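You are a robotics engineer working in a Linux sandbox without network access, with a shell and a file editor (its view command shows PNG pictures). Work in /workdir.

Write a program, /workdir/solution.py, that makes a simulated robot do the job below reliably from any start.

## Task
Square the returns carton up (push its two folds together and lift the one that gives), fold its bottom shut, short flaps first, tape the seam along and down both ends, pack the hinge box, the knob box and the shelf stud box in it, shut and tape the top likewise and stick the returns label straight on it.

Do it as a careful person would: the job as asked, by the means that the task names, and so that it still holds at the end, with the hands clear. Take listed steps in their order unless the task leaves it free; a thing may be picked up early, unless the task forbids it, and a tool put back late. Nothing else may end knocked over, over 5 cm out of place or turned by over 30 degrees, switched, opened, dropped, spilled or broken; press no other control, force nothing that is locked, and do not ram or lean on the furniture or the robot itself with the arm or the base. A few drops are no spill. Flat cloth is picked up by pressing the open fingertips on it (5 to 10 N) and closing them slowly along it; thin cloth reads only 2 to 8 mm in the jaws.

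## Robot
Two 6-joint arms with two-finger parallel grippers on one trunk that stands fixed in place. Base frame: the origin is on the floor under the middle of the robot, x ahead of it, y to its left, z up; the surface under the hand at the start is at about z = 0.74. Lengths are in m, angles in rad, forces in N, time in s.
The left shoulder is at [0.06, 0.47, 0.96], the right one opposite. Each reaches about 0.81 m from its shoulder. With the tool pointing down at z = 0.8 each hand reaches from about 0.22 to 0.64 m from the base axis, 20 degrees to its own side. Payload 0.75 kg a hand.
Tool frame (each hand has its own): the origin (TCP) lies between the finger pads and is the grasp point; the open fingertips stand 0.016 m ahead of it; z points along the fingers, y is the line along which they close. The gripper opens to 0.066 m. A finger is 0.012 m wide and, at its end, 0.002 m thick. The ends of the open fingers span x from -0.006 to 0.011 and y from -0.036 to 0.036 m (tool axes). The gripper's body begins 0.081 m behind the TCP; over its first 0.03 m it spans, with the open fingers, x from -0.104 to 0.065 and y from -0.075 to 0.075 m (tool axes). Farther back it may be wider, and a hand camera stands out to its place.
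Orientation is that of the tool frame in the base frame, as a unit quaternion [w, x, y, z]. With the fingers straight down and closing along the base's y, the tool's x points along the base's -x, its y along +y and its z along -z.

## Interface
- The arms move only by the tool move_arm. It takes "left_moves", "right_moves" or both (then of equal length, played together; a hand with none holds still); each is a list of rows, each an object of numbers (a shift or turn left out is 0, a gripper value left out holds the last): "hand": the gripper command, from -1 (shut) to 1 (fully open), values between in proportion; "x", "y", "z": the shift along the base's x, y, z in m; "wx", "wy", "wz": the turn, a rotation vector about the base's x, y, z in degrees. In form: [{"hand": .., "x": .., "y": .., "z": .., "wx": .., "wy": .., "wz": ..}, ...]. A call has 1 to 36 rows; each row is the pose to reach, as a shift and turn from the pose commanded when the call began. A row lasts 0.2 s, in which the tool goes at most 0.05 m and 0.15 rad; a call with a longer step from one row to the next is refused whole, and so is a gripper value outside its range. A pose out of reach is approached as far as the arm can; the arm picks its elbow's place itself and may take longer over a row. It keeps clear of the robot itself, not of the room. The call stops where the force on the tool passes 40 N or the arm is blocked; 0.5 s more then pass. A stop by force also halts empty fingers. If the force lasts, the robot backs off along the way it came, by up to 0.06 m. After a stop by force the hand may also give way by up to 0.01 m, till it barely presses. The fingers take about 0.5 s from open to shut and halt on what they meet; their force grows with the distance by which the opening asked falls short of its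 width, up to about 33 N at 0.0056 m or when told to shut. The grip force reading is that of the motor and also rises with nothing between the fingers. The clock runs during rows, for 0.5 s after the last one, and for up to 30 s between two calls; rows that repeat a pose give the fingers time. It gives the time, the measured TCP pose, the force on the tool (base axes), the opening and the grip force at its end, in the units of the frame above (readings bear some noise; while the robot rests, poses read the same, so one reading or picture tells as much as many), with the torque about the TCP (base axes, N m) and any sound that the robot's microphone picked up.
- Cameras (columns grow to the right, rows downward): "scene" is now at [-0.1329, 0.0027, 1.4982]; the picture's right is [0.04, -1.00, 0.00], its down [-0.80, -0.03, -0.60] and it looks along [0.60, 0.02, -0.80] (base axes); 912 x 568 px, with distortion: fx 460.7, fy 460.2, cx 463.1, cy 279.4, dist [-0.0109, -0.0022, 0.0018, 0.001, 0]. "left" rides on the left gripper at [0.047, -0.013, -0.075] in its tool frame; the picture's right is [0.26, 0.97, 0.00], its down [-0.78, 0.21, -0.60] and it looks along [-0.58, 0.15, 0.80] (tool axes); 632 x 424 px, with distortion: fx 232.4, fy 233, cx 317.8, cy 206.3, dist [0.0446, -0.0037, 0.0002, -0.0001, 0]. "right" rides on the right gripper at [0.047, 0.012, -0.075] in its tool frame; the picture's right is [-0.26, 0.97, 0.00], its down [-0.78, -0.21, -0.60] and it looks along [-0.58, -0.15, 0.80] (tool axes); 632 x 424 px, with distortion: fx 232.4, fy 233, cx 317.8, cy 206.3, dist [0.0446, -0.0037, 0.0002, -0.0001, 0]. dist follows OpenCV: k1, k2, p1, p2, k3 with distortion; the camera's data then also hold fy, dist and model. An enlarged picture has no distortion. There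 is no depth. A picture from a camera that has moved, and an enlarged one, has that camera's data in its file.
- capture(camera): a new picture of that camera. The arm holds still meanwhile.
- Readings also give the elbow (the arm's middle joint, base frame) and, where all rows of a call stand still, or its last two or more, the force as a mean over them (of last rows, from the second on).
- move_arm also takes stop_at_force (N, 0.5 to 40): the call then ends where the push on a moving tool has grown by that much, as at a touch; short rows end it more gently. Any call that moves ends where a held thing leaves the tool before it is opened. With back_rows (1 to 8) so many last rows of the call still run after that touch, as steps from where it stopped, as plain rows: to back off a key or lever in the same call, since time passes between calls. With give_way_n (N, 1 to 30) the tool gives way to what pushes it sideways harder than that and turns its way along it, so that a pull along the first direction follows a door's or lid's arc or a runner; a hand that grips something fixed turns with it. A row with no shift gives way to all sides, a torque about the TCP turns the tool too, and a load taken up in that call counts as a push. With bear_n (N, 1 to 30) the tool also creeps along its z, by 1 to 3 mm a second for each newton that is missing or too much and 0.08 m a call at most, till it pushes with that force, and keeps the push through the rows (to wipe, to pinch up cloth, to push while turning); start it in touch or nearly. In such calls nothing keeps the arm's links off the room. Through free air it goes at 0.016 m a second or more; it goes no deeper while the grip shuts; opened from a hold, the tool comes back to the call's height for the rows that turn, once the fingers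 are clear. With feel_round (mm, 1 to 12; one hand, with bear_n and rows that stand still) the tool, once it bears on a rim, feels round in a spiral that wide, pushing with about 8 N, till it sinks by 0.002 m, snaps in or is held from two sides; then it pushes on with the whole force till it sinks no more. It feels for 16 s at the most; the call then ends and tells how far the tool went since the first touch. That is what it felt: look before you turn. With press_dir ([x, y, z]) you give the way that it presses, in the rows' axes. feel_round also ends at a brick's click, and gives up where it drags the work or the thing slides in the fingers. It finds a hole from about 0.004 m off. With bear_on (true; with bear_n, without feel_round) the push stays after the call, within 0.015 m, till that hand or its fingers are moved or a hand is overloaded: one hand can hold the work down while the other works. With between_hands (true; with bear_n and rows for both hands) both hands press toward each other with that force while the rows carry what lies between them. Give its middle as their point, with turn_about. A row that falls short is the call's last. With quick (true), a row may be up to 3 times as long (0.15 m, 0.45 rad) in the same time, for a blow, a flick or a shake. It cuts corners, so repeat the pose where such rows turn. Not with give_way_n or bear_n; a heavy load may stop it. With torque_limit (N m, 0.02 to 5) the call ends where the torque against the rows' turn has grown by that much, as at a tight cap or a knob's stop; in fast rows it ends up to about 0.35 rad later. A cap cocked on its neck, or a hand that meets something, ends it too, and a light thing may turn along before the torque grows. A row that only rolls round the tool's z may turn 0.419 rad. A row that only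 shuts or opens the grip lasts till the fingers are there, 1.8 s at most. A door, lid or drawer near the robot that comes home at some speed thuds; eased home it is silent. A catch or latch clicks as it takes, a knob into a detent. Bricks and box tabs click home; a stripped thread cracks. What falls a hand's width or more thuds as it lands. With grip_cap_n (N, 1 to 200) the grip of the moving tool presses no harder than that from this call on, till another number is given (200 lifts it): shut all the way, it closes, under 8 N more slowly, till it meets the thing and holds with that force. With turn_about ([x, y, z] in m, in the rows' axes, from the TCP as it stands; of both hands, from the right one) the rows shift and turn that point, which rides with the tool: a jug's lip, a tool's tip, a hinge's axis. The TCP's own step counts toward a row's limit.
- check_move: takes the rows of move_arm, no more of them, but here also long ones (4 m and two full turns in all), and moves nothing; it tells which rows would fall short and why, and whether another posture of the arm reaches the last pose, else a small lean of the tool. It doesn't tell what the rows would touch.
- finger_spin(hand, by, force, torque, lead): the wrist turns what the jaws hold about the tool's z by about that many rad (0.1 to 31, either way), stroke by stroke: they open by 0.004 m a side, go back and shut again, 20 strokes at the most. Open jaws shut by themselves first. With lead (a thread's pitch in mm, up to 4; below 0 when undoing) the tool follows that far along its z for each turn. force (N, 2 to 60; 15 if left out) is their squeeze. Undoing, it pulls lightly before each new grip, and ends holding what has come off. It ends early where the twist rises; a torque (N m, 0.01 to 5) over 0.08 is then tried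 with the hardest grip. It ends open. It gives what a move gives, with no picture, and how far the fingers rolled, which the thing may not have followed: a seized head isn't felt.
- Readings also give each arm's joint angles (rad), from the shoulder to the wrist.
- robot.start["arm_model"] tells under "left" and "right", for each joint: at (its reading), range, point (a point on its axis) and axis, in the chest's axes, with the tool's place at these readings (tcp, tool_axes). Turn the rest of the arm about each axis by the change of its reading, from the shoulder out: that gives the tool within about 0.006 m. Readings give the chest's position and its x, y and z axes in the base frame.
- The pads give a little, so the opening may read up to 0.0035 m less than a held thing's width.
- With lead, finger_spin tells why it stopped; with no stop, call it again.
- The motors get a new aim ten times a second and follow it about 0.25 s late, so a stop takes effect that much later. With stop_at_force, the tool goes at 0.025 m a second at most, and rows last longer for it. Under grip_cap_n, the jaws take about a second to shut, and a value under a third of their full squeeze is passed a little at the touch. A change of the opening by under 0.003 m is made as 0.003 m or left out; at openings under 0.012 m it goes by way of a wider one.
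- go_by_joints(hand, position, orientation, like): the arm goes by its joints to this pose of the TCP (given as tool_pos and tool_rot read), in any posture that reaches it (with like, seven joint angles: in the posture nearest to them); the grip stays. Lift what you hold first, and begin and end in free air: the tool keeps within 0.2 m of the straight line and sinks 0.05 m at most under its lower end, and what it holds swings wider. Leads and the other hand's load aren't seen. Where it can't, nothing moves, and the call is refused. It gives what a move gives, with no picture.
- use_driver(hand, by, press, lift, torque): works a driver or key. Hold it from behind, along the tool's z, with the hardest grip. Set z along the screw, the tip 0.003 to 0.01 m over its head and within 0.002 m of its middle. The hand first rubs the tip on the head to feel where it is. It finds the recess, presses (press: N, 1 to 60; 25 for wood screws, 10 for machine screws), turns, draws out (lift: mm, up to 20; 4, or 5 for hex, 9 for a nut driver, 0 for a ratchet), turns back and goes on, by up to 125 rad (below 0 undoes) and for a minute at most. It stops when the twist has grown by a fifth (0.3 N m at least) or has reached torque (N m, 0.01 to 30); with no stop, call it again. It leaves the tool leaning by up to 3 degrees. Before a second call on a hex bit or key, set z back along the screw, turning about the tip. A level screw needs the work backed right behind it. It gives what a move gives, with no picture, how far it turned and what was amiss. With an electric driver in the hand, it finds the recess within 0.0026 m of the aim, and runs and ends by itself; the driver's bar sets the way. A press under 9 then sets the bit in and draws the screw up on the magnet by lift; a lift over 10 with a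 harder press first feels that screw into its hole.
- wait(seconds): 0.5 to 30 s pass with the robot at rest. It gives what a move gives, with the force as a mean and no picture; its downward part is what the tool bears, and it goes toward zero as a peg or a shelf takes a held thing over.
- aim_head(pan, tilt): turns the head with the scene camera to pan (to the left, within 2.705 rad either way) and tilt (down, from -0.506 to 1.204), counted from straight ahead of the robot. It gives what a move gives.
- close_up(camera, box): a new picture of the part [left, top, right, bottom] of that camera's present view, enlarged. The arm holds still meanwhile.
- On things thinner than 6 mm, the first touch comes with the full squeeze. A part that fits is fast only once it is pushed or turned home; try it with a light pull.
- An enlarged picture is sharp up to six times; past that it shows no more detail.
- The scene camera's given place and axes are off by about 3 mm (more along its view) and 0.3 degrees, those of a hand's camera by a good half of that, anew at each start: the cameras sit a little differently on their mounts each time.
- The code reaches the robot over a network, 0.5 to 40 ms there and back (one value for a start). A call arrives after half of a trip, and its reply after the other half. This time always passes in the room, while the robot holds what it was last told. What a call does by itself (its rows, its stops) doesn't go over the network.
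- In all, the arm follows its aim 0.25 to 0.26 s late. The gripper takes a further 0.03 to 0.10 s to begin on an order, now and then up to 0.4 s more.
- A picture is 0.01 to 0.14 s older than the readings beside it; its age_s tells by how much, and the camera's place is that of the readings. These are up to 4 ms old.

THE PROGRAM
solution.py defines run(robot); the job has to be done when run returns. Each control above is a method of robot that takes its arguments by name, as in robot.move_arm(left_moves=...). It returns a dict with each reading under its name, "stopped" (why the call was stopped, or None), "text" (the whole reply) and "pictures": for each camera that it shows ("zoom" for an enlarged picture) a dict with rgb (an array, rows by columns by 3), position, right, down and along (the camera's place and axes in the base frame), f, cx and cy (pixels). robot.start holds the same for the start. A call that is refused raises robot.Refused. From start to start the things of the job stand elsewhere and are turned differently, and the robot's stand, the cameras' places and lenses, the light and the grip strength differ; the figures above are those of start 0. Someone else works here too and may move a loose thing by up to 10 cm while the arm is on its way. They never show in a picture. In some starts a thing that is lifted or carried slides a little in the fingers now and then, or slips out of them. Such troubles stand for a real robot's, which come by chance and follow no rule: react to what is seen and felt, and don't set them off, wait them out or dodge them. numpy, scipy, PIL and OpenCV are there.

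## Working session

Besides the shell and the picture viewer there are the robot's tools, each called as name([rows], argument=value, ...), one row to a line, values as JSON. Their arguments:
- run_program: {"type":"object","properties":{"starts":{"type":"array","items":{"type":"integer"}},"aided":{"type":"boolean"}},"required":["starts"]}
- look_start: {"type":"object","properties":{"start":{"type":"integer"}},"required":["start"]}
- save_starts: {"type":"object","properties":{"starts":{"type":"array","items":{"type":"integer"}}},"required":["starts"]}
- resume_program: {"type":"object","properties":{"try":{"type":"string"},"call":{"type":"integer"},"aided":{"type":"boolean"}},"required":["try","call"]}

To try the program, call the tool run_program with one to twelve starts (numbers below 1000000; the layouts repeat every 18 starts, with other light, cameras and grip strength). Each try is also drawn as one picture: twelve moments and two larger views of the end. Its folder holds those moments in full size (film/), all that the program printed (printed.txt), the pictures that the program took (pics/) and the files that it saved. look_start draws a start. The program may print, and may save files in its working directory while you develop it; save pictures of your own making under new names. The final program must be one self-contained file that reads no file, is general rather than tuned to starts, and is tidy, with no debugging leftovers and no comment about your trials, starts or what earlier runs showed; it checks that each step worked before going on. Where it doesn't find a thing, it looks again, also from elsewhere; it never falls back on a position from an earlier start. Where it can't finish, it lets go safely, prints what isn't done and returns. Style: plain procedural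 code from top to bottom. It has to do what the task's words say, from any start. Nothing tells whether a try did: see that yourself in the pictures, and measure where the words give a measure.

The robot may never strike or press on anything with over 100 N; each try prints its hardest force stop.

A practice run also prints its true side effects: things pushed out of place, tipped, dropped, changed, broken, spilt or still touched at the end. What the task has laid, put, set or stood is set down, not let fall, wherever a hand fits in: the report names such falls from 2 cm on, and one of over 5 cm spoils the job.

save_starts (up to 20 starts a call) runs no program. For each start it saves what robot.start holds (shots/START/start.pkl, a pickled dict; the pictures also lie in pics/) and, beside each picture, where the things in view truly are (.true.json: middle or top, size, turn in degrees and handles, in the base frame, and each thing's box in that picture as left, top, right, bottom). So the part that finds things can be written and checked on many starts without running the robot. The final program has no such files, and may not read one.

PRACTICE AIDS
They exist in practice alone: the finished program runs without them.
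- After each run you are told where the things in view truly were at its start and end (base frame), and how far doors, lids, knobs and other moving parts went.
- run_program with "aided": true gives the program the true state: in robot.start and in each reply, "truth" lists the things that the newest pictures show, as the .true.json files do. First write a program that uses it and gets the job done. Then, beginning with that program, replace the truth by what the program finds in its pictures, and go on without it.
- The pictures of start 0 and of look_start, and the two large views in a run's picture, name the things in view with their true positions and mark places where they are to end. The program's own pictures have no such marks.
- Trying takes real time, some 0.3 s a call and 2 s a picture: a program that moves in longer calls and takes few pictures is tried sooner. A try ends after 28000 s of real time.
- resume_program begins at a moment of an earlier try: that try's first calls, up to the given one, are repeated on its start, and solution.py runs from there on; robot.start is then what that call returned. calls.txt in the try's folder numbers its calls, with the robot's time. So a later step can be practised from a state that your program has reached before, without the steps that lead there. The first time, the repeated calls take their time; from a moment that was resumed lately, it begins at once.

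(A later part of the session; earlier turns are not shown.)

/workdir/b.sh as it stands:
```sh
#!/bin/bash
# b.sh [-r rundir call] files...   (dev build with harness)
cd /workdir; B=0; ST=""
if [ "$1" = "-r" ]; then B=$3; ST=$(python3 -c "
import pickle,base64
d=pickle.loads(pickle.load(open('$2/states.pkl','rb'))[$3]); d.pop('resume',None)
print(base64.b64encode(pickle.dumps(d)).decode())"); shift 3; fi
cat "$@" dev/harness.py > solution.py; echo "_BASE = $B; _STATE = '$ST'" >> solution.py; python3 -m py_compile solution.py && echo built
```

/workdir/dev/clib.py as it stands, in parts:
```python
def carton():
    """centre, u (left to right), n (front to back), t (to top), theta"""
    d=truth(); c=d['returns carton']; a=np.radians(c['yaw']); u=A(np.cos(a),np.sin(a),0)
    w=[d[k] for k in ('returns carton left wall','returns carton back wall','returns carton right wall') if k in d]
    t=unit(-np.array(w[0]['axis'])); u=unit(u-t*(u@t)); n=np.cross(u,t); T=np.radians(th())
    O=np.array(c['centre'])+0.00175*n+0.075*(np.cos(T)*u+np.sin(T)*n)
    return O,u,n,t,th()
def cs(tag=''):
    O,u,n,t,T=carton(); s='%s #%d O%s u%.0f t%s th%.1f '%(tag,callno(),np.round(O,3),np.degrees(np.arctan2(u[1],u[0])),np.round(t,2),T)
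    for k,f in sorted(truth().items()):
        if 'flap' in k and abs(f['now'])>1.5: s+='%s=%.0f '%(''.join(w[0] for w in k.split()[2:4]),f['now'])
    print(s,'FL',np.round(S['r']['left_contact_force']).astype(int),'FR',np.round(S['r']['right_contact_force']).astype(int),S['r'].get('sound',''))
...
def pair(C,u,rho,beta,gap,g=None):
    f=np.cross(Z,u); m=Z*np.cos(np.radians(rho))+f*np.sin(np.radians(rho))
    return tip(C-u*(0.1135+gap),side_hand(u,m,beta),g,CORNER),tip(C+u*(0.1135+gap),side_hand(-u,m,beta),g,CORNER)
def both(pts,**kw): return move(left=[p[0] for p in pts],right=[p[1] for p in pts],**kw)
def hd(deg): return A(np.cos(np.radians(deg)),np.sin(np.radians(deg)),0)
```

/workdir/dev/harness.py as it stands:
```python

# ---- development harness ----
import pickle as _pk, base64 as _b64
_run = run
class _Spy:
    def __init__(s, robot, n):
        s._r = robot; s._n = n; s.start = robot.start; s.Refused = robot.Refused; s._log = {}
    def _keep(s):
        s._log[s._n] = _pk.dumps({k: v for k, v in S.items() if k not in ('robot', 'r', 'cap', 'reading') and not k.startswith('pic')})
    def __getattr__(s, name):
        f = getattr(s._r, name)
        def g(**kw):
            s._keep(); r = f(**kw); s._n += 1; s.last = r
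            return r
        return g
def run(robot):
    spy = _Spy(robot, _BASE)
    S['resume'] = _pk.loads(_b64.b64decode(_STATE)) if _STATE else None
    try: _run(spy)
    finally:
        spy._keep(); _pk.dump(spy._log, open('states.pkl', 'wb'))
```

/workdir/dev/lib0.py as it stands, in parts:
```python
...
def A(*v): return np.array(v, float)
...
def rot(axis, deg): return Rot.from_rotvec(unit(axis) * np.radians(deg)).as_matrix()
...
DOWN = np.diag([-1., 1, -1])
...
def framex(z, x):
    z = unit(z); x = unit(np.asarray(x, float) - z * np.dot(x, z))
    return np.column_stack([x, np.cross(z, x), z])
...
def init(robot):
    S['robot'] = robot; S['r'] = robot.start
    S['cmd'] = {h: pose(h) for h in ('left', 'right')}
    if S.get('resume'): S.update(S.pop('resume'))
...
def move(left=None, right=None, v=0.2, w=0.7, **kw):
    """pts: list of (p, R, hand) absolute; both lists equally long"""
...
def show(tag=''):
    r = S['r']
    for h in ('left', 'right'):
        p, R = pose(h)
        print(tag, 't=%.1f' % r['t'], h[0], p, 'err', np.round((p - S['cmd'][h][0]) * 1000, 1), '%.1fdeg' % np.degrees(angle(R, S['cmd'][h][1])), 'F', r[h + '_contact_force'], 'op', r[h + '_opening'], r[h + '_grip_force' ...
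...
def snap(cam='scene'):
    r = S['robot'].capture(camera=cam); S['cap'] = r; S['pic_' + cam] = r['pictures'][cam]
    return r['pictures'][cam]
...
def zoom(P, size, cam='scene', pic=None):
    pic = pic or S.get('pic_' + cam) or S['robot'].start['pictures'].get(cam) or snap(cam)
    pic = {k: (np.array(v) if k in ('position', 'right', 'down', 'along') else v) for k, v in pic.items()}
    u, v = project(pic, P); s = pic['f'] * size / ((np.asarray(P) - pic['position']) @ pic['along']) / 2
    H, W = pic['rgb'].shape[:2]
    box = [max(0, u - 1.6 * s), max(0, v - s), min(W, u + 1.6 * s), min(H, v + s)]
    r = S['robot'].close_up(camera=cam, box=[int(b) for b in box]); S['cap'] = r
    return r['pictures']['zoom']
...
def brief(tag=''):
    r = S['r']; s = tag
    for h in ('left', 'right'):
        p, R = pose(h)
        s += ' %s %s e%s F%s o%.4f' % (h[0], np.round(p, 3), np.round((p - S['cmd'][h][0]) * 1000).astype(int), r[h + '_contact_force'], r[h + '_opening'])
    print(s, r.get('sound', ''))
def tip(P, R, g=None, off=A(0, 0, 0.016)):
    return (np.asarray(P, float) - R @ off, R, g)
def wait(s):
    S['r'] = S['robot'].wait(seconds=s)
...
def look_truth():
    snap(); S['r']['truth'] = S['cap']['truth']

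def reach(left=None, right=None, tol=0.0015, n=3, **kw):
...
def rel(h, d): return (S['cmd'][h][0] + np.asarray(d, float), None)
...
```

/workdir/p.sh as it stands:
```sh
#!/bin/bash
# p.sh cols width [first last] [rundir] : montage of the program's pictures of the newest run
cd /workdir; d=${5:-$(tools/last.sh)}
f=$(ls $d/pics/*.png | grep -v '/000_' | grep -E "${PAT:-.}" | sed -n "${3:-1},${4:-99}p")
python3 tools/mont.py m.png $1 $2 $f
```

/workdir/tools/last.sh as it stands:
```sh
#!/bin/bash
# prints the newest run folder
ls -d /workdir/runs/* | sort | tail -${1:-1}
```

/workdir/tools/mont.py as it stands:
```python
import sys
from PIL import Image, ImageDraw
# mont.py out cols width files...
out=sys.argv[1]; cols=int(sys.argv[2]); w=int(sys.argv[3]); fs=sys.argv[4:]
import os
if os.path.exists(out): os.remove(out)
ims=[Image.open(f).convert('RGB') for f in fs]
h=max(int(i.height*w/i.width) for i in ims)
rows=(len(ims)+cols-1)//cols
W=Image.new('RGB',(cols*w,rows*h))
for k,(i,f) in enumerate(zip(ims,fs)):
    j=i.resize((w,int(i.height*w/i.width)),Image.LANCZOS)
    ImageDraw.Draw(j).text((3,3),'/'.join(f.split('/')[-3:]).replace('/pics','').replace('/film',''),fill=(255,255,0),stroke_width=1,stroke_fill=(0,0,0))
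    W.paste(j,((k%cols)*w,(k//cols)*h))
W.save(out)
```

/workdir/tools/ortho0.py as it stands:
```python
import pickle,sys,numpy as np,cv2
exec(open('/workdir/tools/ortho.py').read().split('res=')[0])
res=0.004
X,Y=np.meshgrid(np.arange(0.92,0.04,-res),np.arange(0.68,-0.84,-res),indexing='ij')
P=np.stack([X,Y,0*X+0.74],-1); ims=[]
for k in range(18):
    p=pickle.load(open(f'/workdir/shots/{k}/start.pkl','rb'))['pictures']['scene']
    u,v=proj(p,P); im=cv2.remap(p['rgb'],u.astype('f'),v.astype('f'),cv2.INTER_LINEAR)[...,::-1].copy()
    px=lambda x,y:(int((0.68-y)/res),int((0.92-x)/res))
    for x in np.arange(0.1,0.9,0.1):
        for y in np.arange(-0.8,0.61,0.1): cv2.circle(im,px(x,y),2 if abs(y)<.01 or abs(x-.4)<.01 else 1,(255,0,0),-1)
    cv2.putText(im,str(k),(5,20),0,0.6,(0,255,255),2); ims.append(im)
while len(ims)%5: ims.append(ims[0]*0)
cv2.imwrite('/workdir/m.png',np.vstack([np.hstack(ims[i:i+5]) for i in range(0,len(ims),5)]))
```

View /workdir/m.png

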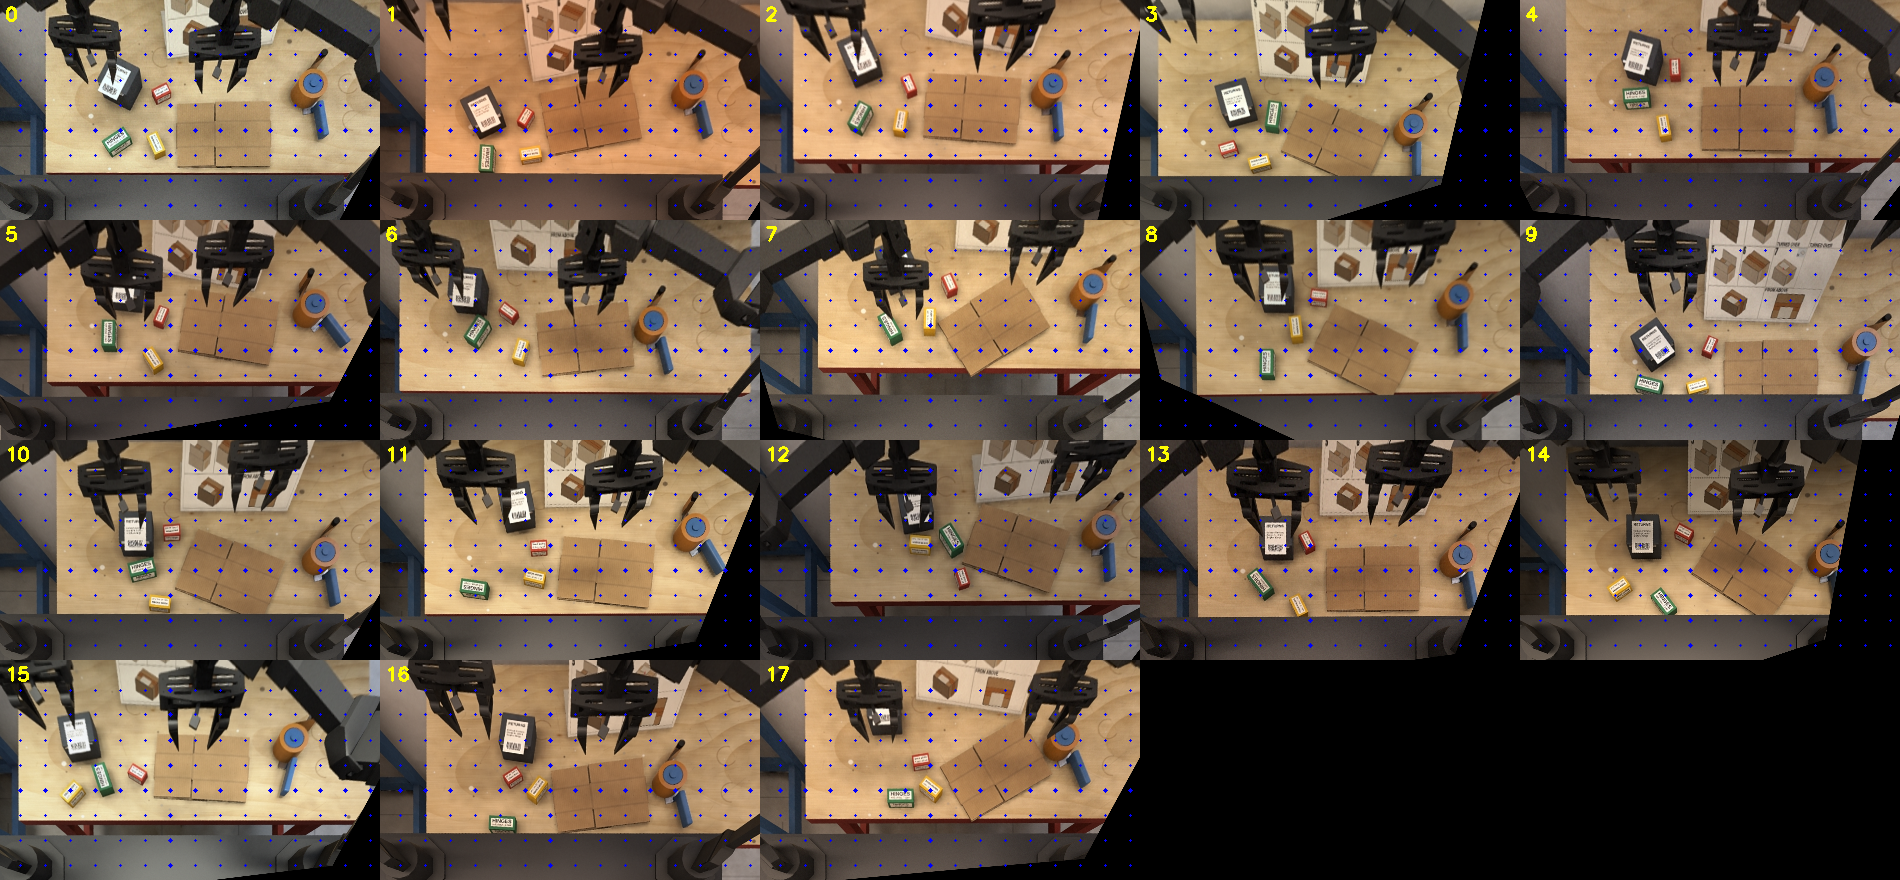

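```bash
cd /workdir
cat > dev/e9.py <<'E'
def run(robot):
    init(robot); look_truth()
    O,u,n,t,T=carton(); C=O+Z*0.0
    L,R=pair(C,u,0,35,0.045,1); reach(left=L,right=R); cs('pre'); look_truth()
    both([pair(C,u,0,35,-0.016)],v=0.04); cs('squeeze'); brief()
    zoom(C,0.35)
    both([pair(C+Z*0.1,u,0,35,-0.016)],v=0.08); cs('lift'); brief()
    W=A(0.39,-0.14,0.74)
    both([pair(C+Z*0.1+(W+Z*0.18-C-Z*0.1)*k,hd(-90+45*k),90*k,35-50*k,-0.016) for k in np.linspace(0.1,1,10)],w=0.5); cs('turned'); brief()
    zoom(W+Z*0.15,0.4)
    both([pair(W+Z*0.12,hd(-45),90,-15,-0.016)],v=0.05); cs('down'); brief()
    both([pair(W+Z*0.12,hd(-45),90,-15,0.03)],v=0.05); cs('free'); brief()
    zoom(W+Z*0.15,0.4)
E
./b.sh -r runs/018_start0 66 dev/lib0.py dev/clib.py dev/e9.py
```

```text
built
```

resume_program(try="runs/018_start0", call=66, aided=true)

```text
start 0: the program ran to its end; ended at 90 s after 14 calls; force stops 0; side effects: rt carton right is still touched; rt carton left is still touched; picture: runs/020_start0/film.png
truly, at the start (base frame, m): returns carton middle [0.375, -0.132, 0.742], turned -90.0 degrees; hinge box middle [0.338, 0.208, 0.759], turned -56.0 degrees; returns carton inside top [0.331, -0.133, 0.818], turned -90.0 degrees; knob box middle [0.325, 0.058, 0.759], turned 24.0 degrees; shelf stud box middle [0.531, 0.038, 0.754], turned 117.0 degrees; returns label middle [0.523, 0.204, 0.815], turned -117.0 degrees; returns carton left wall middle [0.375, -0.097, 0.748], turned to 2.0 degrees (shut 90.0, open 0.0); returns carton left bottom flap middle [0.29, -0.098, 0.748], turned to 0.0 degrees (shut 90.0, open 0.0); returns carton front bottom flap middle [0.287, -0.133, 0.742], turned to 0.0 degrees (shut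 90.0, open 0.0); label feeder middle [0.546, 0.193, 0.777], turned -117.0 degrees; returns carton left top flap middle [0.46, -0.097, 0.748], turned to 0.0 degrees (shut 90.0, open 0.0); returns carton front top flap middle [0.464, -0.132, 0.742], turned to 0.0 degrees (shut 90.0, open 0.0); returns carton back wall middle [0.376, -0.282, 0.751], turned to 178.0 degrees (shut 90.0, open 0.0); returns carton back bottom flap middle [0.288, -0.283, 0.751], turned to 0.0 degrees (shut 90.0, open 0.0); returns carton back top flap middle [0.465, -0.282, 0.751], turned to 0.0 degrees (shut 90.0, open 0.0)
truly, at the end (base frame, m): returns carton middle [0.398, -0.151, 0.751], turned -65.0 degrees; hinge box middle [0.301, 0.423, 0.759], turned 0.0 degrees; knob box middle [0.292, 0.335, 0.759], turned 0.0 degrees; shelf stud box middle [0.531, 0.038, 0.754], turned 117.0 degrees; returns label middle [0.523, 0.204, 0.815], turned -117.0 degrees; returns carton right wall middle [0.448, -0.259, 0.836], turned to 79.8 degrees (shut 90.0, open 0.0); returns carton left wall middle [0.354, -0.056, 0.819], turned to 79.8 degrees (shut 90.0, open 0.0); returns carton right bottom flap middle [0.371, -0.294, 0.836], turned to -0.0 degrees (shut 90.0, open 0.0); returns carton left bottom flap middle [0.277, -0.092, 0.819], turned to -0.0 degrees (shut 90.0, open 0.0); returns carton right top flap middle [0.525, -0.223, 0.836], turned to -0.0 degrees (shut 90.0, open 0.0); returns carton left top flap middle [0.431, -0.021, 0.818], turned to 0.5 degrees (shut 90.0, open 0.0); returns carton back wall middle [0.404, -0.164, 0.904], turned to 100.2 degrees (shut 90.0, open 0.0); returns carton back bottom flap middle [0.323, -0.201, 0.904], turned to -0.0 degrees (shut 90.0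, open 0.0); returns carton back top flap middle [0.484, -0.126, 0.904], turned to -0.0 degrees (shut 90.0, open 0.0); returns carton front bottom flap middle [0.317, -0.189, 0.751], turned to 0.3 degrees (shut 90.0, open 0.0); returns carton front top flap middle [0.478, -0.114, 0.751], turned to 0.0 degrees (shut 90.0, open 0.0)
truly, parts that move: returns carton left wall turns from 90 (shut) to 0 (open) degrees: 2 at the start, 2 to 111.1 on the way, 79.8 at the end; returns carton left bottom flap turns from 90 (shut) to 0 (open) degrees: 0 at the start, 0 to 0 on the way, -0 at the end; returns carton front bottom flap turns from 90 (shut) to 0 (open) degrees: 0 at the start, 0 to 0.3 on the way, 0.3 at the end; returns carton left top flap turns from 90 (shut) to 0 (open) degrees: 0 at the start, 0 to 0.5 on the way, 0.5 at the end; returns carton front top flap turns from 90 (shut) to 0 (open) degrees: 0 at the start, 0 to 0 on the way, 0 at the end; returns carton back wall turns from 90 (shut) to 0 (open) degrees: 178 at the start, 68.9 to 178 on the way, 100.2 at the end; returns carton back bottom flap turns from 90 (shut) to 0 (open) degrees: 0 at the start, 0 to 0 on the way, -0 at the end; returns carton back top flap turns from 90 (shut) to 0 (open) degrees: 0 at the start, 0 to 0 on the way, -0 at the end
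pre #71 O[ 0.38  -0.203  0.818] u-90 t[ 1. -0. -0.] th80.8  FL [-2  3  1] FR [ 2  0 -2] 
squeeze #73 O[ 0.378 -0.227  0.837] u-91 t[ 1.   -0.02 -0.  ] th56.5  FL [-3  6  2] FR [ 3 -2 -2] 
 l [ 0.383 -0.083  0.819] e[ 3  7 -4] F[-2.6, 5.8, 1.5] o0.0660 r [ 0.379 -0.319  0.825] e[-1 -3  2] F[2.6, -1.9, -2.5] o0.0660 
lift #75 O[ 0.381 -0.217  0.847] u-90 t[ 1. -0. -0.] th58.1  FL [ 1  1 -3] FR [ 0  0 -3] 
 l [ 0.383 -0.084  0.9  ] e[  3   6 -23] F[0.9, 1.3, -2.6] o0.0660 r [ 0.377 -0.318  0.923] e[-3 -2 -1] F[-0.4, -0.4, -3.0] o0.0660 
TEXT ['left hand out of reach, approached as far as the arm can: row 18 (row 18: joint 4 at its end (1 is at the shoulder); short by 0.003 m and 0.052 rad)']
turned #76 O[ 0.409 -0.187  0.853] u-67 t[ 0.92  0.39 -0.  ] th58.8  FL [ 0  1 -1] FR [-4 -4  2] 
 l [ 0.342 -0.059  0.912] e[36  8 -8] F[0.1, 1.1, -0.6] o0.0660 r [ 0.44  -0.274  0.922] e[-23 -50   2] F[-3.9, -4.1, 2.3] o0.0660 
down #78 O[ 0.406 -0.181  0.833] u-67 t[ 0.92  0.39 -0.  ] th69.5  FL [-8 18 18] FR [  2 -17   4] 
 l [ 0.342 -0.06   0.876] e[37  7 16] F[-7.8, 17.7, 17.5] o0.0640 r [ 0.449 -0.296  0.866] e[-14 -71   6] F[1.6, -17.2, 4.1] o0.0660 
TEXT ['left hand out of reach, approached as far as the arm can: row 3 (row 3: joint 4 at its end (1 is at the shoulder); short by 0.011 m and 0.017 rad)']
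free #79 O[ 0.404 -0.163  0.827] u-65 t[ 0.91  0.42 -0.  ] th79.8  FL [ 1 -1  1] FR [-4  0  0] 
 l [ 0.324 -0.049  0.856] e[ 51 -15  -4] F[0.8, -0.9, 1.1] o0.0660 r [ 0.454 -0.281  0.861] e[-42 -24   1] F[-3.6, -0.5, 0.4] o0.0660
```

```bash
cd /workdir && PAT=zoom ./p.sh 3 600; head -3 $(tools/last.sh)/printed.txt
```

```text
pre #71 O[ 0.38  -0.203  0.818] u-90 t[ 1. -0. -0.] th80.8  FL [-2  3  1] FR [ 2  0 -2] 
squeeze #73 O[ 0.378 -0.227  0.837] u-91 t[ 1.   -0.02 -0.  ] th56.5  FL [-3  6  2] FR [ 3 -2 -2] 
 l [ 0.383 -0.083  0.819] e[ 3  7 -4] F[-2.6, 5.8, 1.5] o0.0660 r [ 0.379 -0.319  0.825] e[-1 -3  2] F[2.6, -1.9, -2.5] o0.0660 
```

View /workdir/m.png

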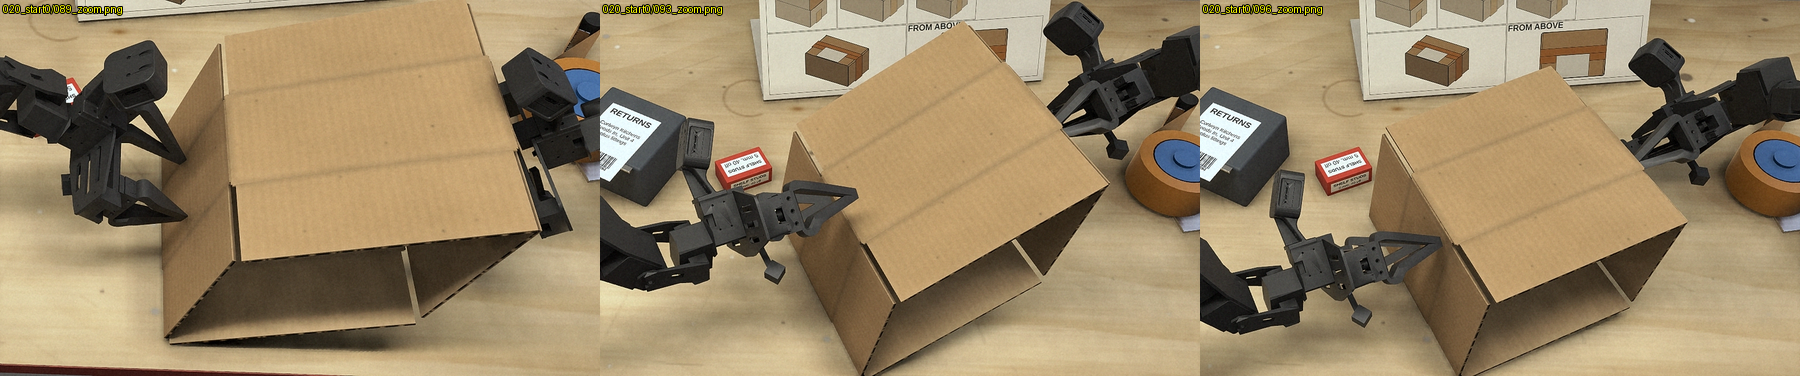

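```bash
cd /workdir
cat > dev/e10.py <<'E'
def run(robot):
    init(robot)
    move(left=(A(0.3,0.25,1.0),DOWN,1),right=(A(0.3,-0.35,1.0),DOWN,1))
    for x in (0.1,0.13,0.15,0.17,0.19,0.21):
        rows=[dict(x=x-0.3,y=0.2,z=0.0)]+[dict(x=x-0.3,y=0.2,z=-0.1-0.01*i) for i in range(16)]
        t=robot.check_move(right_moves=rows)['text']; print(x,t[:230].replace('\n',' '))
    move(right=(A(0.35,-0.15,1.0),rot(Y,35)@DOWN)); snap('right')
    move(right=(A(0.33,-0.15,0.85),rot(Y,35)@DOWN)); snap('right')
E
./b.sh dev/lib0.py dev/clib.py dev/e10.py
```

```text
built
```

run_program(starts=[9])

```text
start 9: the program ran to its end; ended at 5 s after 11 calls; force stops 0; side effects: none; picture: runs/021_start9/film.png
truly, at the start (base frame, m): returns carton middle [0.306, -0.247, 0.742], turned -90.0 degrees; hinge box middle [0.245, 0.158, 0.759], turned -104.0 degrees; returns carton inside top [0.262, -0.247, 0.818], turned -90.0 degrees; knob box middle [0.239, -0.03, 0.759], turned 106.0 degrees; shelf stud box middle [0.402, -0.079, 0.754], turned -24.0 degrees; returns label middle [0.365, 0.119, 0.815], turned -54.0 degrees; label feeder middle [0.386, 0.134, 0.777], turned -54.0 degrees; returns carton back top flap middle [0.395, -0.397, 0.751], turned to 0.0 degrees (shut 90.0, open 0.0); leaflet middle [0.609, -0.269, 0.873], turned -92.0 degrees; returns carton back wall middle [0.306, -0.397, 0.751], turned to 178.0 degrees (shut 90.0, open 0.0); returns carton front top flap middle [0.395, -0.247, 0.742], turned to 0.0 degrees (shut 90.0, open 0.0); returns carton left top flap middle [0.391, -0.212, 0.748], turned to 0.0 degrees (shut 90.0, open 0.0); returns carton back bottom flap middle [0.217, -0.397, 0.751], turned to 0.0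 degrees (shut 90.0, open 0.0); returns carton left wall middle [0.307, -0.212, 0.748], turned to 2.0 degrees (shut 90.0, open 0.0); returns carton left bottom flap middle [0.222, -0.212, 0.748], turned to 0.0 degrees (shut 90.0, open 0.0); returns carton front bottom flap middle [0.218, -0.247, 0.742], turned to 0.0 degrees (shut 90.0, open 0.0)
truly, at the end (base frame, m): returns carton middle [0.306, -0.247, 0.742], turned -90.0 degrees; hinge box middle [0.245, 0.158, 0.759], turned -104.0 degrees; returns carton inside top [0.262, -0.247, 0.818], turned -90.0 degrees; knob box middle [0.239, -0.03, 0.759], turned 106.0 degrees; shelf stud box middle [0.402, -0.079, 0.754], turned -24.0 degrees; returns label middle [0.365, 0.119, 0.815], turned -54.0 degrees; returns carton left wall middle [0.307, -0.212, 0.748], turned to 2.0 degrees (shut 90.0, open 0.0); returns carton left top flap middle [0.391, -0.212, 0.748], turned to 0.0 degrees (shut 90.0, open 0.0); returns carton front top flap middle [0.395, -0.247, 0.742], turned to 0.0 degrees (shut 90.0, open 0.0); returns carton left bottom flap middle [0.222, -0.212, 0.748], turned to 0.0 degrees (shut 90.0, open 0.0); returns carton front bottom flap middle [0.218, -0.247, 0.742], turned to 0.0 degrees (shut 90.0, open 0.0); returns carton back wall middle [0.306, -0.397, 0.751], turned to 178.0 degrees (shut 90.0, open 0.0); label feeder middle [0.386, 0.134, 0.777], turned -54.0 degrees; returns carton back top flap middle [0.395, -0.397, 0.751], turned to 0.0 degrees (shut 90.0, open 0.0); returns carton back bottom flap middle [0.217, -0.397, 0.751], turned to 0.0 degrees (shut 90.0, open 0.0); leaflet middle [0.609, -0.269, 0.873], turned -92.0 degrees
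truly, parts that move: returns carton back top flap turns from 90 (shut) to 0 (open) degrees: 0 at the start, 0 to 0 on the way, 0 at the end; returns carton back wall turns from 90 (shut) to 0 (open) degrees: 178 at the start, 178 to 178 on the way, 178 at the end; returns carton front top flap turns from 90 (shut) to 0 (open) degrees: 0 at the start, 0 to 0 on the way, 0 at the end; returns carton left top flap turns from 90 (shut) to 0 (open) degrees: 0 at the start, 0 to 0 on the way, 0 at the end; returns carton back bottom flap turns from 90 (shut) to 0 (open) degrees: 0 at the start, 0 to 0 on the way, 0 at the end; returns carton left wall turns from 90 (shut) to 0 (open) degrees: 2 at the start, 2 to 2 on the way, 2 at the end; returns carton left bottom flap turns from 90 (shut) to 0 (open) degrees: 0 at the start, 0 to 0 on the way, 0 at the end; returns carton front bottom flap turns from 90 (shut) to 0 (open) degrees: 0 at the start, 0 to 0 on the way, 0 at the end
0.1 right hand would fall short: row 8, 9, 10, 11, 12, 13, 14, 15, 16, 17 (row 8: the arm would meet the robot's body; short by 0.006 m and 0.0 rad; no clear posture reaches the last pose from here)
0.13 right hand would fall short: row 8, 9, 10, 11, 12, 13, 14, 15, 16, 17 (row 8: the arm would meet the robot's body; short by 0.006 m and 0.0 rad; no clear posture reaches the last pose from here)
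0.15 right hand would fall short: row 8, 9, 10, 11, 12, 13, 14, 15, 16, 17 (row 8: the arm would meet the robot's body; short by 0.007 m and 0.0 rad; no clear posture reaches the last pose from here)
0.17 right hand would fall short: row 8, 9, 10, 11, 12, 13, 14, 15, 16, 17 (row 8: the arm would meet the robot's body; short by 0.007 m and 0.0 rad; no clear posture reaches the last pose from here)
0.19 right hand would fall short: row 10, 11, 12, 13, 14, 15, 16, 17 (row 10: the arm would meet the robot's body; short by 0.004 m and 0.0 rad; no clear posture reaches the last pose from here; it does with the tool turned by [0.0, 0.
0.21 right hand would fall short: row 17 (row 17: the arm would meet the robot's body; short by 0.011 m and 0.0 rad; no clear posture reaches the last pose from here; it does with the tool turned by [0.0, 0.262, 0.0] rad about the base
```

```bash
cd /workdir && d=$(tools/last.sh); python3 tools/mont.py m.png 3 600 $d/pics/*_right.png $(ls $d/film/*.png | tail -2); ls $d/film
```

```text
00_0s.png
01_0s.png
02_0s.png
03_5s.png
04_5s.png
05_5s.png
06_5s.png
07_5s.png
08_5s.png
09_5s.png
10_5s.png
11_5s.png
```

View /workdir/m.png

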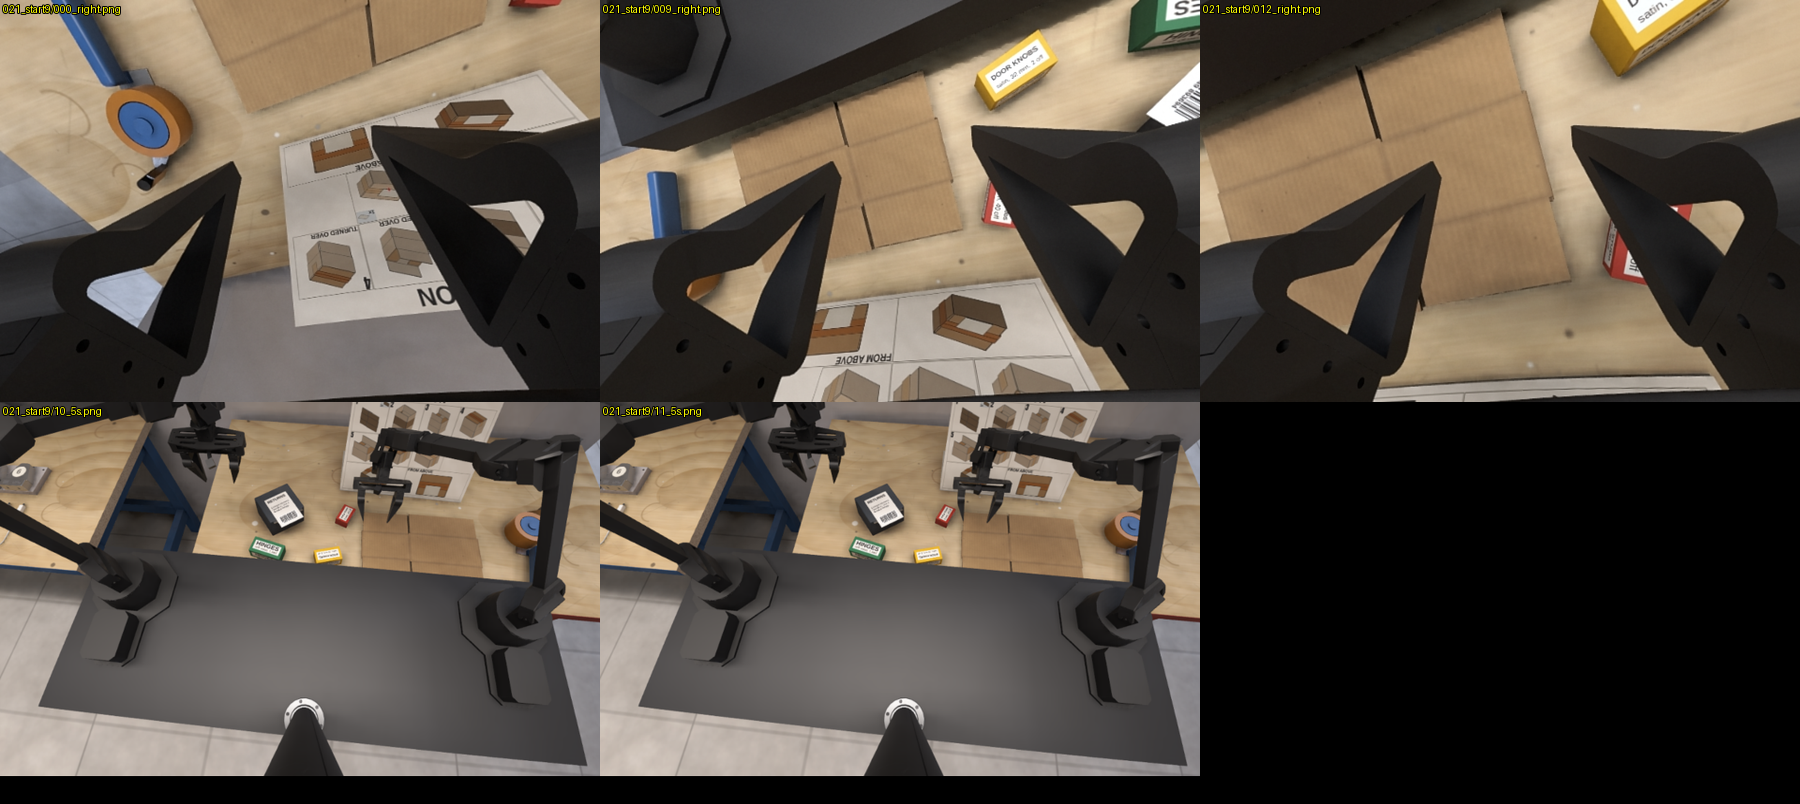

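```bash
cd /workdir
cat > dev/e9.py <<'E'
def flap_hand(H,f,u,g=None,out=0.055):
    return (H+f*out,framex(-f,u),g)
def run(robot):
    init(robot); look_truth()
    O,u,n,t,T=carton(); e=np.cos(np.radians(T))*u+np.sin(np.radians(T))*n
    H=O+0.076*e-0.05*t; h=H[2]-0.74; F=lambda a,t: -t*np.cos(np.radians(a))+Z*np.sin(np.radians(a))
    move(left=(A(0.3,0.2,1.0),DOWN),right=(A(0.3,-0.4,1.0),DOWN,1))
    p,R,_=flap_hand(H,F(25,t),u); p=H-t*0.055+Z*0.008
    move(right=(p-t*0.06+Z*0.1,R)); reach(right=(p-R[:,2]*0.05,R)); move(right=rel('right',R[:,2]*0.05),v=0.08); cs('in'); show()
    move(right=[flap_hand(H,F(25,t),u,-1)]*4,grip_cap_n=20); cs('pinch'); zoom(O,0.35)
    D=np.hypot(0.175,h); W=A(0.39,-0.14,0.74); u1=hd(-90); t1=np.cross(Z,u1)
    P=W-t1*h/2
    a0=np.radians(75); a1=np.arctan2(0.175,-h)
    H1=P-t1*D*np.cos(a0)+Z*D*np.sin(a0)
    for k in (0.5,1):
        move(right=flap_hand(H+(H1-H)*k,F(25+55*k,t1),u1),v=0.08); cs('lift')
    zoom(W+Z*0.1,0.4)
    for k in (0.25,0.5,0.75,1):
        a=a0+(a1-a0)*k
        move(right=flap_hand(P-t1*D*np.cos(a)+Z*D*np.sin(a),F(80+10*k,t1),u1),v=0.08); cs('arc'); brief()
    move(right=[(None,None,0.3)]*3); cs('open'); zoom(W+Z*0.1,0.4)
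    move(right=rel('right',Z*0.06)); cs()
E
./b.sh -r runs/018_start0 66 dev/lib0.py dev/clib.py dev/e9.py
```

```text
built
```

resume_program(try="runs/018_start0", call=66, aided=true)

```text
start 0: the program ran to its end; ended at 99 s after 18 calls; force stops 0; side effects: none; picture: runs/022_start0/film.png
truly, at the start (base frame, m): returns carton middle [0.375, -0.132, 0.742], turned -90.0 degrees; hinge box middle [0.338, 0.208, 0.759], turned -56.0 degrees; returns carton inside top [0.331, -0.133, 0.818], turned -90.0 degrees; knob box middle [0.325, 0.058, 0.759], turned 24.0 degrees; shelf stud box middle [0.531, 0.038, 0.754], turned 117.0 degrees; returns label middle [0.523, 0.204, 0.815], turned -117.0 degrees; returns carton left wall middle [0.375, -0.097, 0.748], turned to 2.0 degrees (shut 90.0, open 0.0); returns carton left bottom flap middle [0.29, -0.098, 0.748], turned to 0.0 degrees (shut 90.0, open 0.0); returns carton front bottom flap middle [0.287, -0.133, 0.742], turned to 0.0 degrees (shut 90.0, open 0.0); label feeder middle [0.546, 0.193, 0.777], turned -117.0 degrees; returns carton left top flap middle [0.46, -0.097, 0.748], turned to 0.0 degrees (shut 90.0, open 0.0); returns carton front top flap middle [0.464, -0.132, 0.742], turned to 0.0 degrees (shut 90.0, open 0.0); returns carton back wall middle [0.376, -0.282, 0.751], turned to 178.0 degrees (shut 90.0, open 0.0); returns carton back bottom flap middle [0.288, -0.283, 0.751], turned to 0.0 degrees (shut 90.0, open 0.0); returns carton back top flap middle [0.465, -0.282, 0.751], turned to 0.0 degrees (shut 90.0, open 0.0)
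truly, at the end (base frame, m): returns carton middle [0.292, -0.126, 0.866], turned -91.0 degrees; hinge box middle [0.301, 0.423, 0.759], turned 0.0 degrees; returns carton inside top [0.369, -0.126, 0.911], turned -91.0 degrees; knob box middle [0.292, 0.335, 0.759], turned 0.0 degrees; shelf stud box middle [0.531, 0.038, 0.754], turned 117.0 degrees; returns label middle [0.523, 0.204, 0.815], turned -117.0 degrees; returns carton back bottom flap middle [0.454, -0.144, 0.954], turned to -14.2 degrees (shut 90.0, open 0.0); returns carton right bottom flap middle [0.367, -0.247, 0.951], turned to -0.0 degrees (shut 90.0, open 0.0); returns carton back wall middle [0.444, -0.144, 0.866], turned to 96.6 degrees (shut 90.0, open 0.0); returns carton left bottom flap middle [0.369, -0.023, 0.951], turned to 0.3 degrees (shut 90.0, open 0.0); returns carton front bottom flap middle [0.292, -0.126, 0.955], turned to 0.4 degrees (shut 90.0, open 0.0); returns carton right wall middle [0.367, -0.247, 0.866], turned to 83.4 degrees (shut 90.0, open 0.0); returns carton left wall middle [0.369, -0.023, 0.866], turned to 83.4 degrees (shut 90.0, open 0.0); returns carton right top flap middle [0.367, -0.247, 0.782], turned to 0.0 degrees (shut 90.0, open 0.0); returns carton left top flap middle [0.369, -0.023, 0.782], turned to 0.5 degrees (shut 90.0, open 0.0); returns carton front top flap middle [0.293, -0.126, 0.778], turned to 1.5 degrees (shut 90.0, open 0.0)
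truly, parts that move: returns carton left wall turns from 90 (shut) to 0 (open) degrees: 2 at the start, 2 to 111.1 on the way, 83.4 at the end; returns carton left bottom flap turns from 90 (shut) to 0 (open) degrees: 0 at the start, 0 to 0.3 on the way, 0.3 at the end; returns carton front bottom flap turns from 90 (shut) to 0 (open) degrees: 0 at the start, 0 to 1.1 on the way, 0.4 at the end; returns carton left top flap turns from 90 (shut) to 0 (open) degrees: 0 at the start, 0 to 0.5 on the way, 0.5 at the end; returns carton front top flap turns from 90 (shut) to 0 (open) degrees: 0 at the start, 0 to 1.5 on the way, 1.5 at the end; returns carton back wall turns from 90 (shut) to 0 (open) degrees: 178 at the start, 68.9 to 178 on the way, 96.6 at the end; returns carton back bottom flap turns from 90 (shut) to 0 (open) degrees: 0 at the start, -60.4 to 0 on the way, -14.2 at the end; returns carton back top flap turns from 90 (shut) to 0 (open) degrees: 0 at the start, 0 to 3.2 on the way, 1.2 at the end
in #72 O[ 0.38  -0.203  0.818] u-90 t[ 1. -0. -0.] th80.8  FL [ 0  0 -2] FR [-1 -1  1] 
 t=85.1 l [0.3002 0.2012 0.9947] err [ 0.2  1.2 -5.3] 2.7deg F [0.4, 0.3, -2.0] op 0.066 0.0 q [0.853, 0.049, 0.0, 1.731, -0.021, 1.396, 0.834]
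 t=85.1 r [ 0.2738 -0.2161  0.8984] err [-1.1 -1.9  7.7] 0.6deg F [-1.0, -0.6, 0.8] op 0.066 0.1 q [1.443, 0.176, 0.0, 2.463, -1.457, 1.134, 1.011]
pinch #73 O[ 0.383 -0.204  0.828] u-90 t[ 1.   -0.   -0.08] th80.8  FL [ 0  0 -2] FR [ 0  0 -3] 
lift #75 O[ 0.337 -0.178  0.846] u-94 t[ 0.95 -0.06 -0.3 ] th80.4 bb=-24  FL [ 0  0 -2] FR [1 0 0] 
lift #76 O[ 0.311 -0.16   0.878] u-91 t[ 0.99 -0.01 -0.16] th83.9 bb=-60  FL [ 0  0 -2] FR [ 1 -3 -2] 
arc #78 O[ 0.299 -0.14   0.877] u-91 t[ 0.72 -0.01 -0.69] th84.1 bb=-37  FL [-1  0 -2] FR [-2 -3  2] 
 l [0.3   0.201 0.995] e[ 0  1 -5] F[-0.8, 0.2, -1.9] o0.0660 r [ 0.302 -0.142  1.031] e[-1 -2  4] F[-2.1, -3.2, 1.6] o0.0028 
arc #79 O[ 0.333 -0.14   0.882] u-91 t[ 0.53 -0.01 -0.85] th85.1 bb=-25  FL [ 0  1 -2] FR [-1 -3  5] 
 l [0.3   0.201 0.995] e[ 0  1 -5] F[0.0, 0.7, -2.4] o0.0660 r [ 0.362 -0.14   1.029] e[ 0 -1  8] F[-1.2, -3.4, 5.0] o0.0028 
arc #80 O[ 0.368 -0.141  0.877] u-90 t[ 0.28 -0.   -0.96] th84.1 bb=-12  FL [ 0  1 -2] FR [ 0 -3  7] 
 l [0.3   0.201 0.995] e[ 0  1 -5] F[0.0, 1.0, -2.0] o0.0660 r [ 0.421 -0.144  1.012] e[ 4 -4 10] F[0.0, -2.9, 7.2] o0.0028 
arc #81 O[ 0.38  -0.134  0.87 ] u-90 t[-0.05 -0.   -1.  ] th83.5 bb=-2 bt=3  FL [ 0  0 -2] FR [-4 -4  8] 
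 l [0.3   0.201 0.995] e[ 0  1 -5] F[-0.1, 0.5, -2.0] o0.0660 r [ 0.463 -0.14   0.981] e[-3  0 11] F[-3.7, -3.7, 8.0] o0.0032 
open #82 O[ 0.368 -0.136  0.866] u-91 t[-0. -0. -1.] th83.4 bb=-14  FL [ 1  0 -2] FR [2 2 1] 
 #84 O[ 0.368 -0.136  0.866] u-91 t[-0. -0. -1.] th83.4 bb=-14  FL [ 0  0 -2] FR [-5 -4 -2]
```

```bash
cd /workdir && PAT=zoom ./p.sh 3 600; head -6 $(tools/last.sh)/printed.txt
```

```text
in #72 O[ 0.38  -0.203  0.818] u-90 t[ 1. -0. -0.] th80.8  FL [ 0  0 -2] FR [-1 -1  1] 
 t=85.1 l [0.3002 0.2012 0.9947] err [ 0.2  1.2 -5.3] 2.7deg F [0.4, 0.3, -2.0] op 0.066 0.0 q [0.853, 0.049, 0.0, 1.731, -0.021, 1.396, 0.834]
 t=85.1 r [ 0.2738 -0.2161  0.8984] err [-1.1 -1.9  7.7] 0.6deg F [-1.0, -0.6, 0.8] op 0.066 0.1 q [1.443, 0.176, 0.0, 2.463, -1.457, 1.134, 1.011]
pinch #73 O[ 0.383 -0.204  0.828] u-90 t[ 1.   -0.   -0.08] th80.8  FL [ 0  0 -2] FR [ 0  0 -3] 
lift #75 O[ 0.337 -0.178  0.846] u-94 t[ 0.95 -0.06 -0.3 ] th80.4 bb=-24  FL [ 0  0 -2] FR [1 0 0] 
lift #76 O[ 0.311 -0.16   0.878] u-91 t[ 0.99 -0.01 -0.16] th83.9 bb=-60  FL [ 0  0 -2] FR [ 1 -3 -2] 
```

View /workdir/m.png

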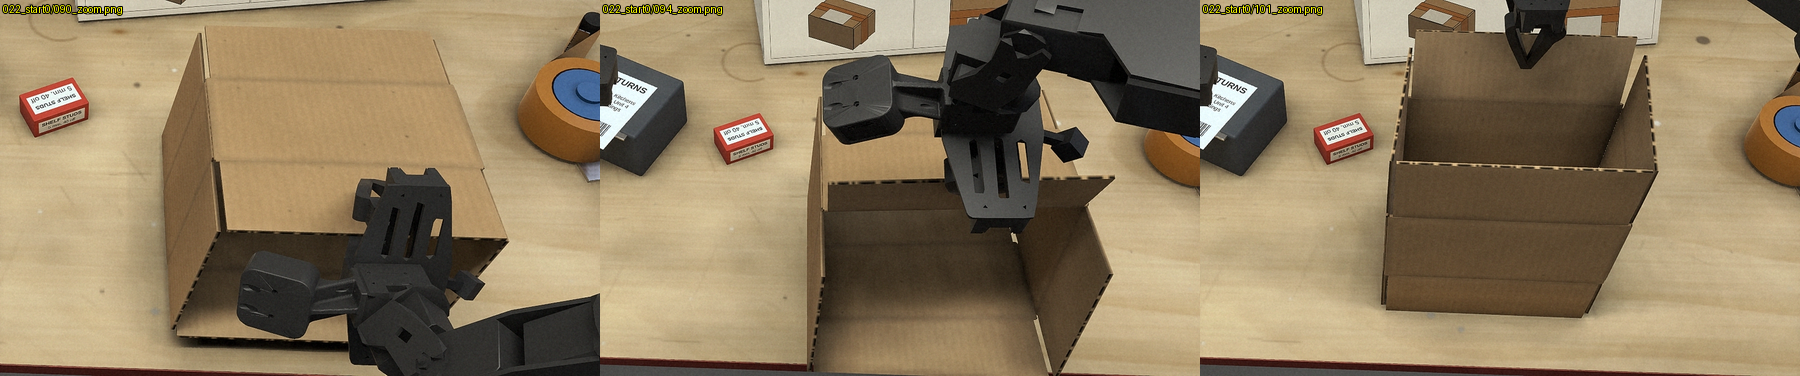

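```bash
cd /workdir
cat > dev/e11.py <<'E'
def short_pts(O,u,ang,r,lean):
    a=np.radians(ang); out=[]
    for s in (-1,1):
        H=O+Z*0.048+u*s*0.11; d=-u*s
        P=H+r*(d*np.sin(a)+Z*np.cos(a))+0.006*(-d*np.cos(a)+Z*np.sin(a))
        l=np.radians(lean); z=d*np.sin(l)-Z*np.cos(l)
        out.append(tip(P,rot(u,-8)@framex(z,-np.cross(Z,u)),-1))
    return out
def run(robot):
    init(robot); look_truth()
    O,u,n,t,T=carton()
    L,R=short_pts(O,u,-25,0.06,20)
    move(left=(L[0]+Z*0.08,L[1],-1),right=rel('right',Z*0.03))
    move(right=(R[0]+Z*0.08,R[1],-1)); reach(left=L,right=R); cs('pre'); look_truth()
    for ang,r in ((20,0.05),(55,0.045),(90,0.04),(115,0.038),(135,0.036)):
        both([short_pts(O,u,ang,r,20)],v=0.06); cs(str(ang))
    brief(); zoom(O+Z*0.05,0.3)
    move(left=rel('left',Z*0.1),right=rel('right',Z*0.1),v=0.08); cs('up'); zoom(O+Z*0.05,0.3)
    wait(5); cs()
E
./b.sh -r runs/022_start0 84 dev/lib0.py dev/clib.py dev/e11.py
```

```text
built
```

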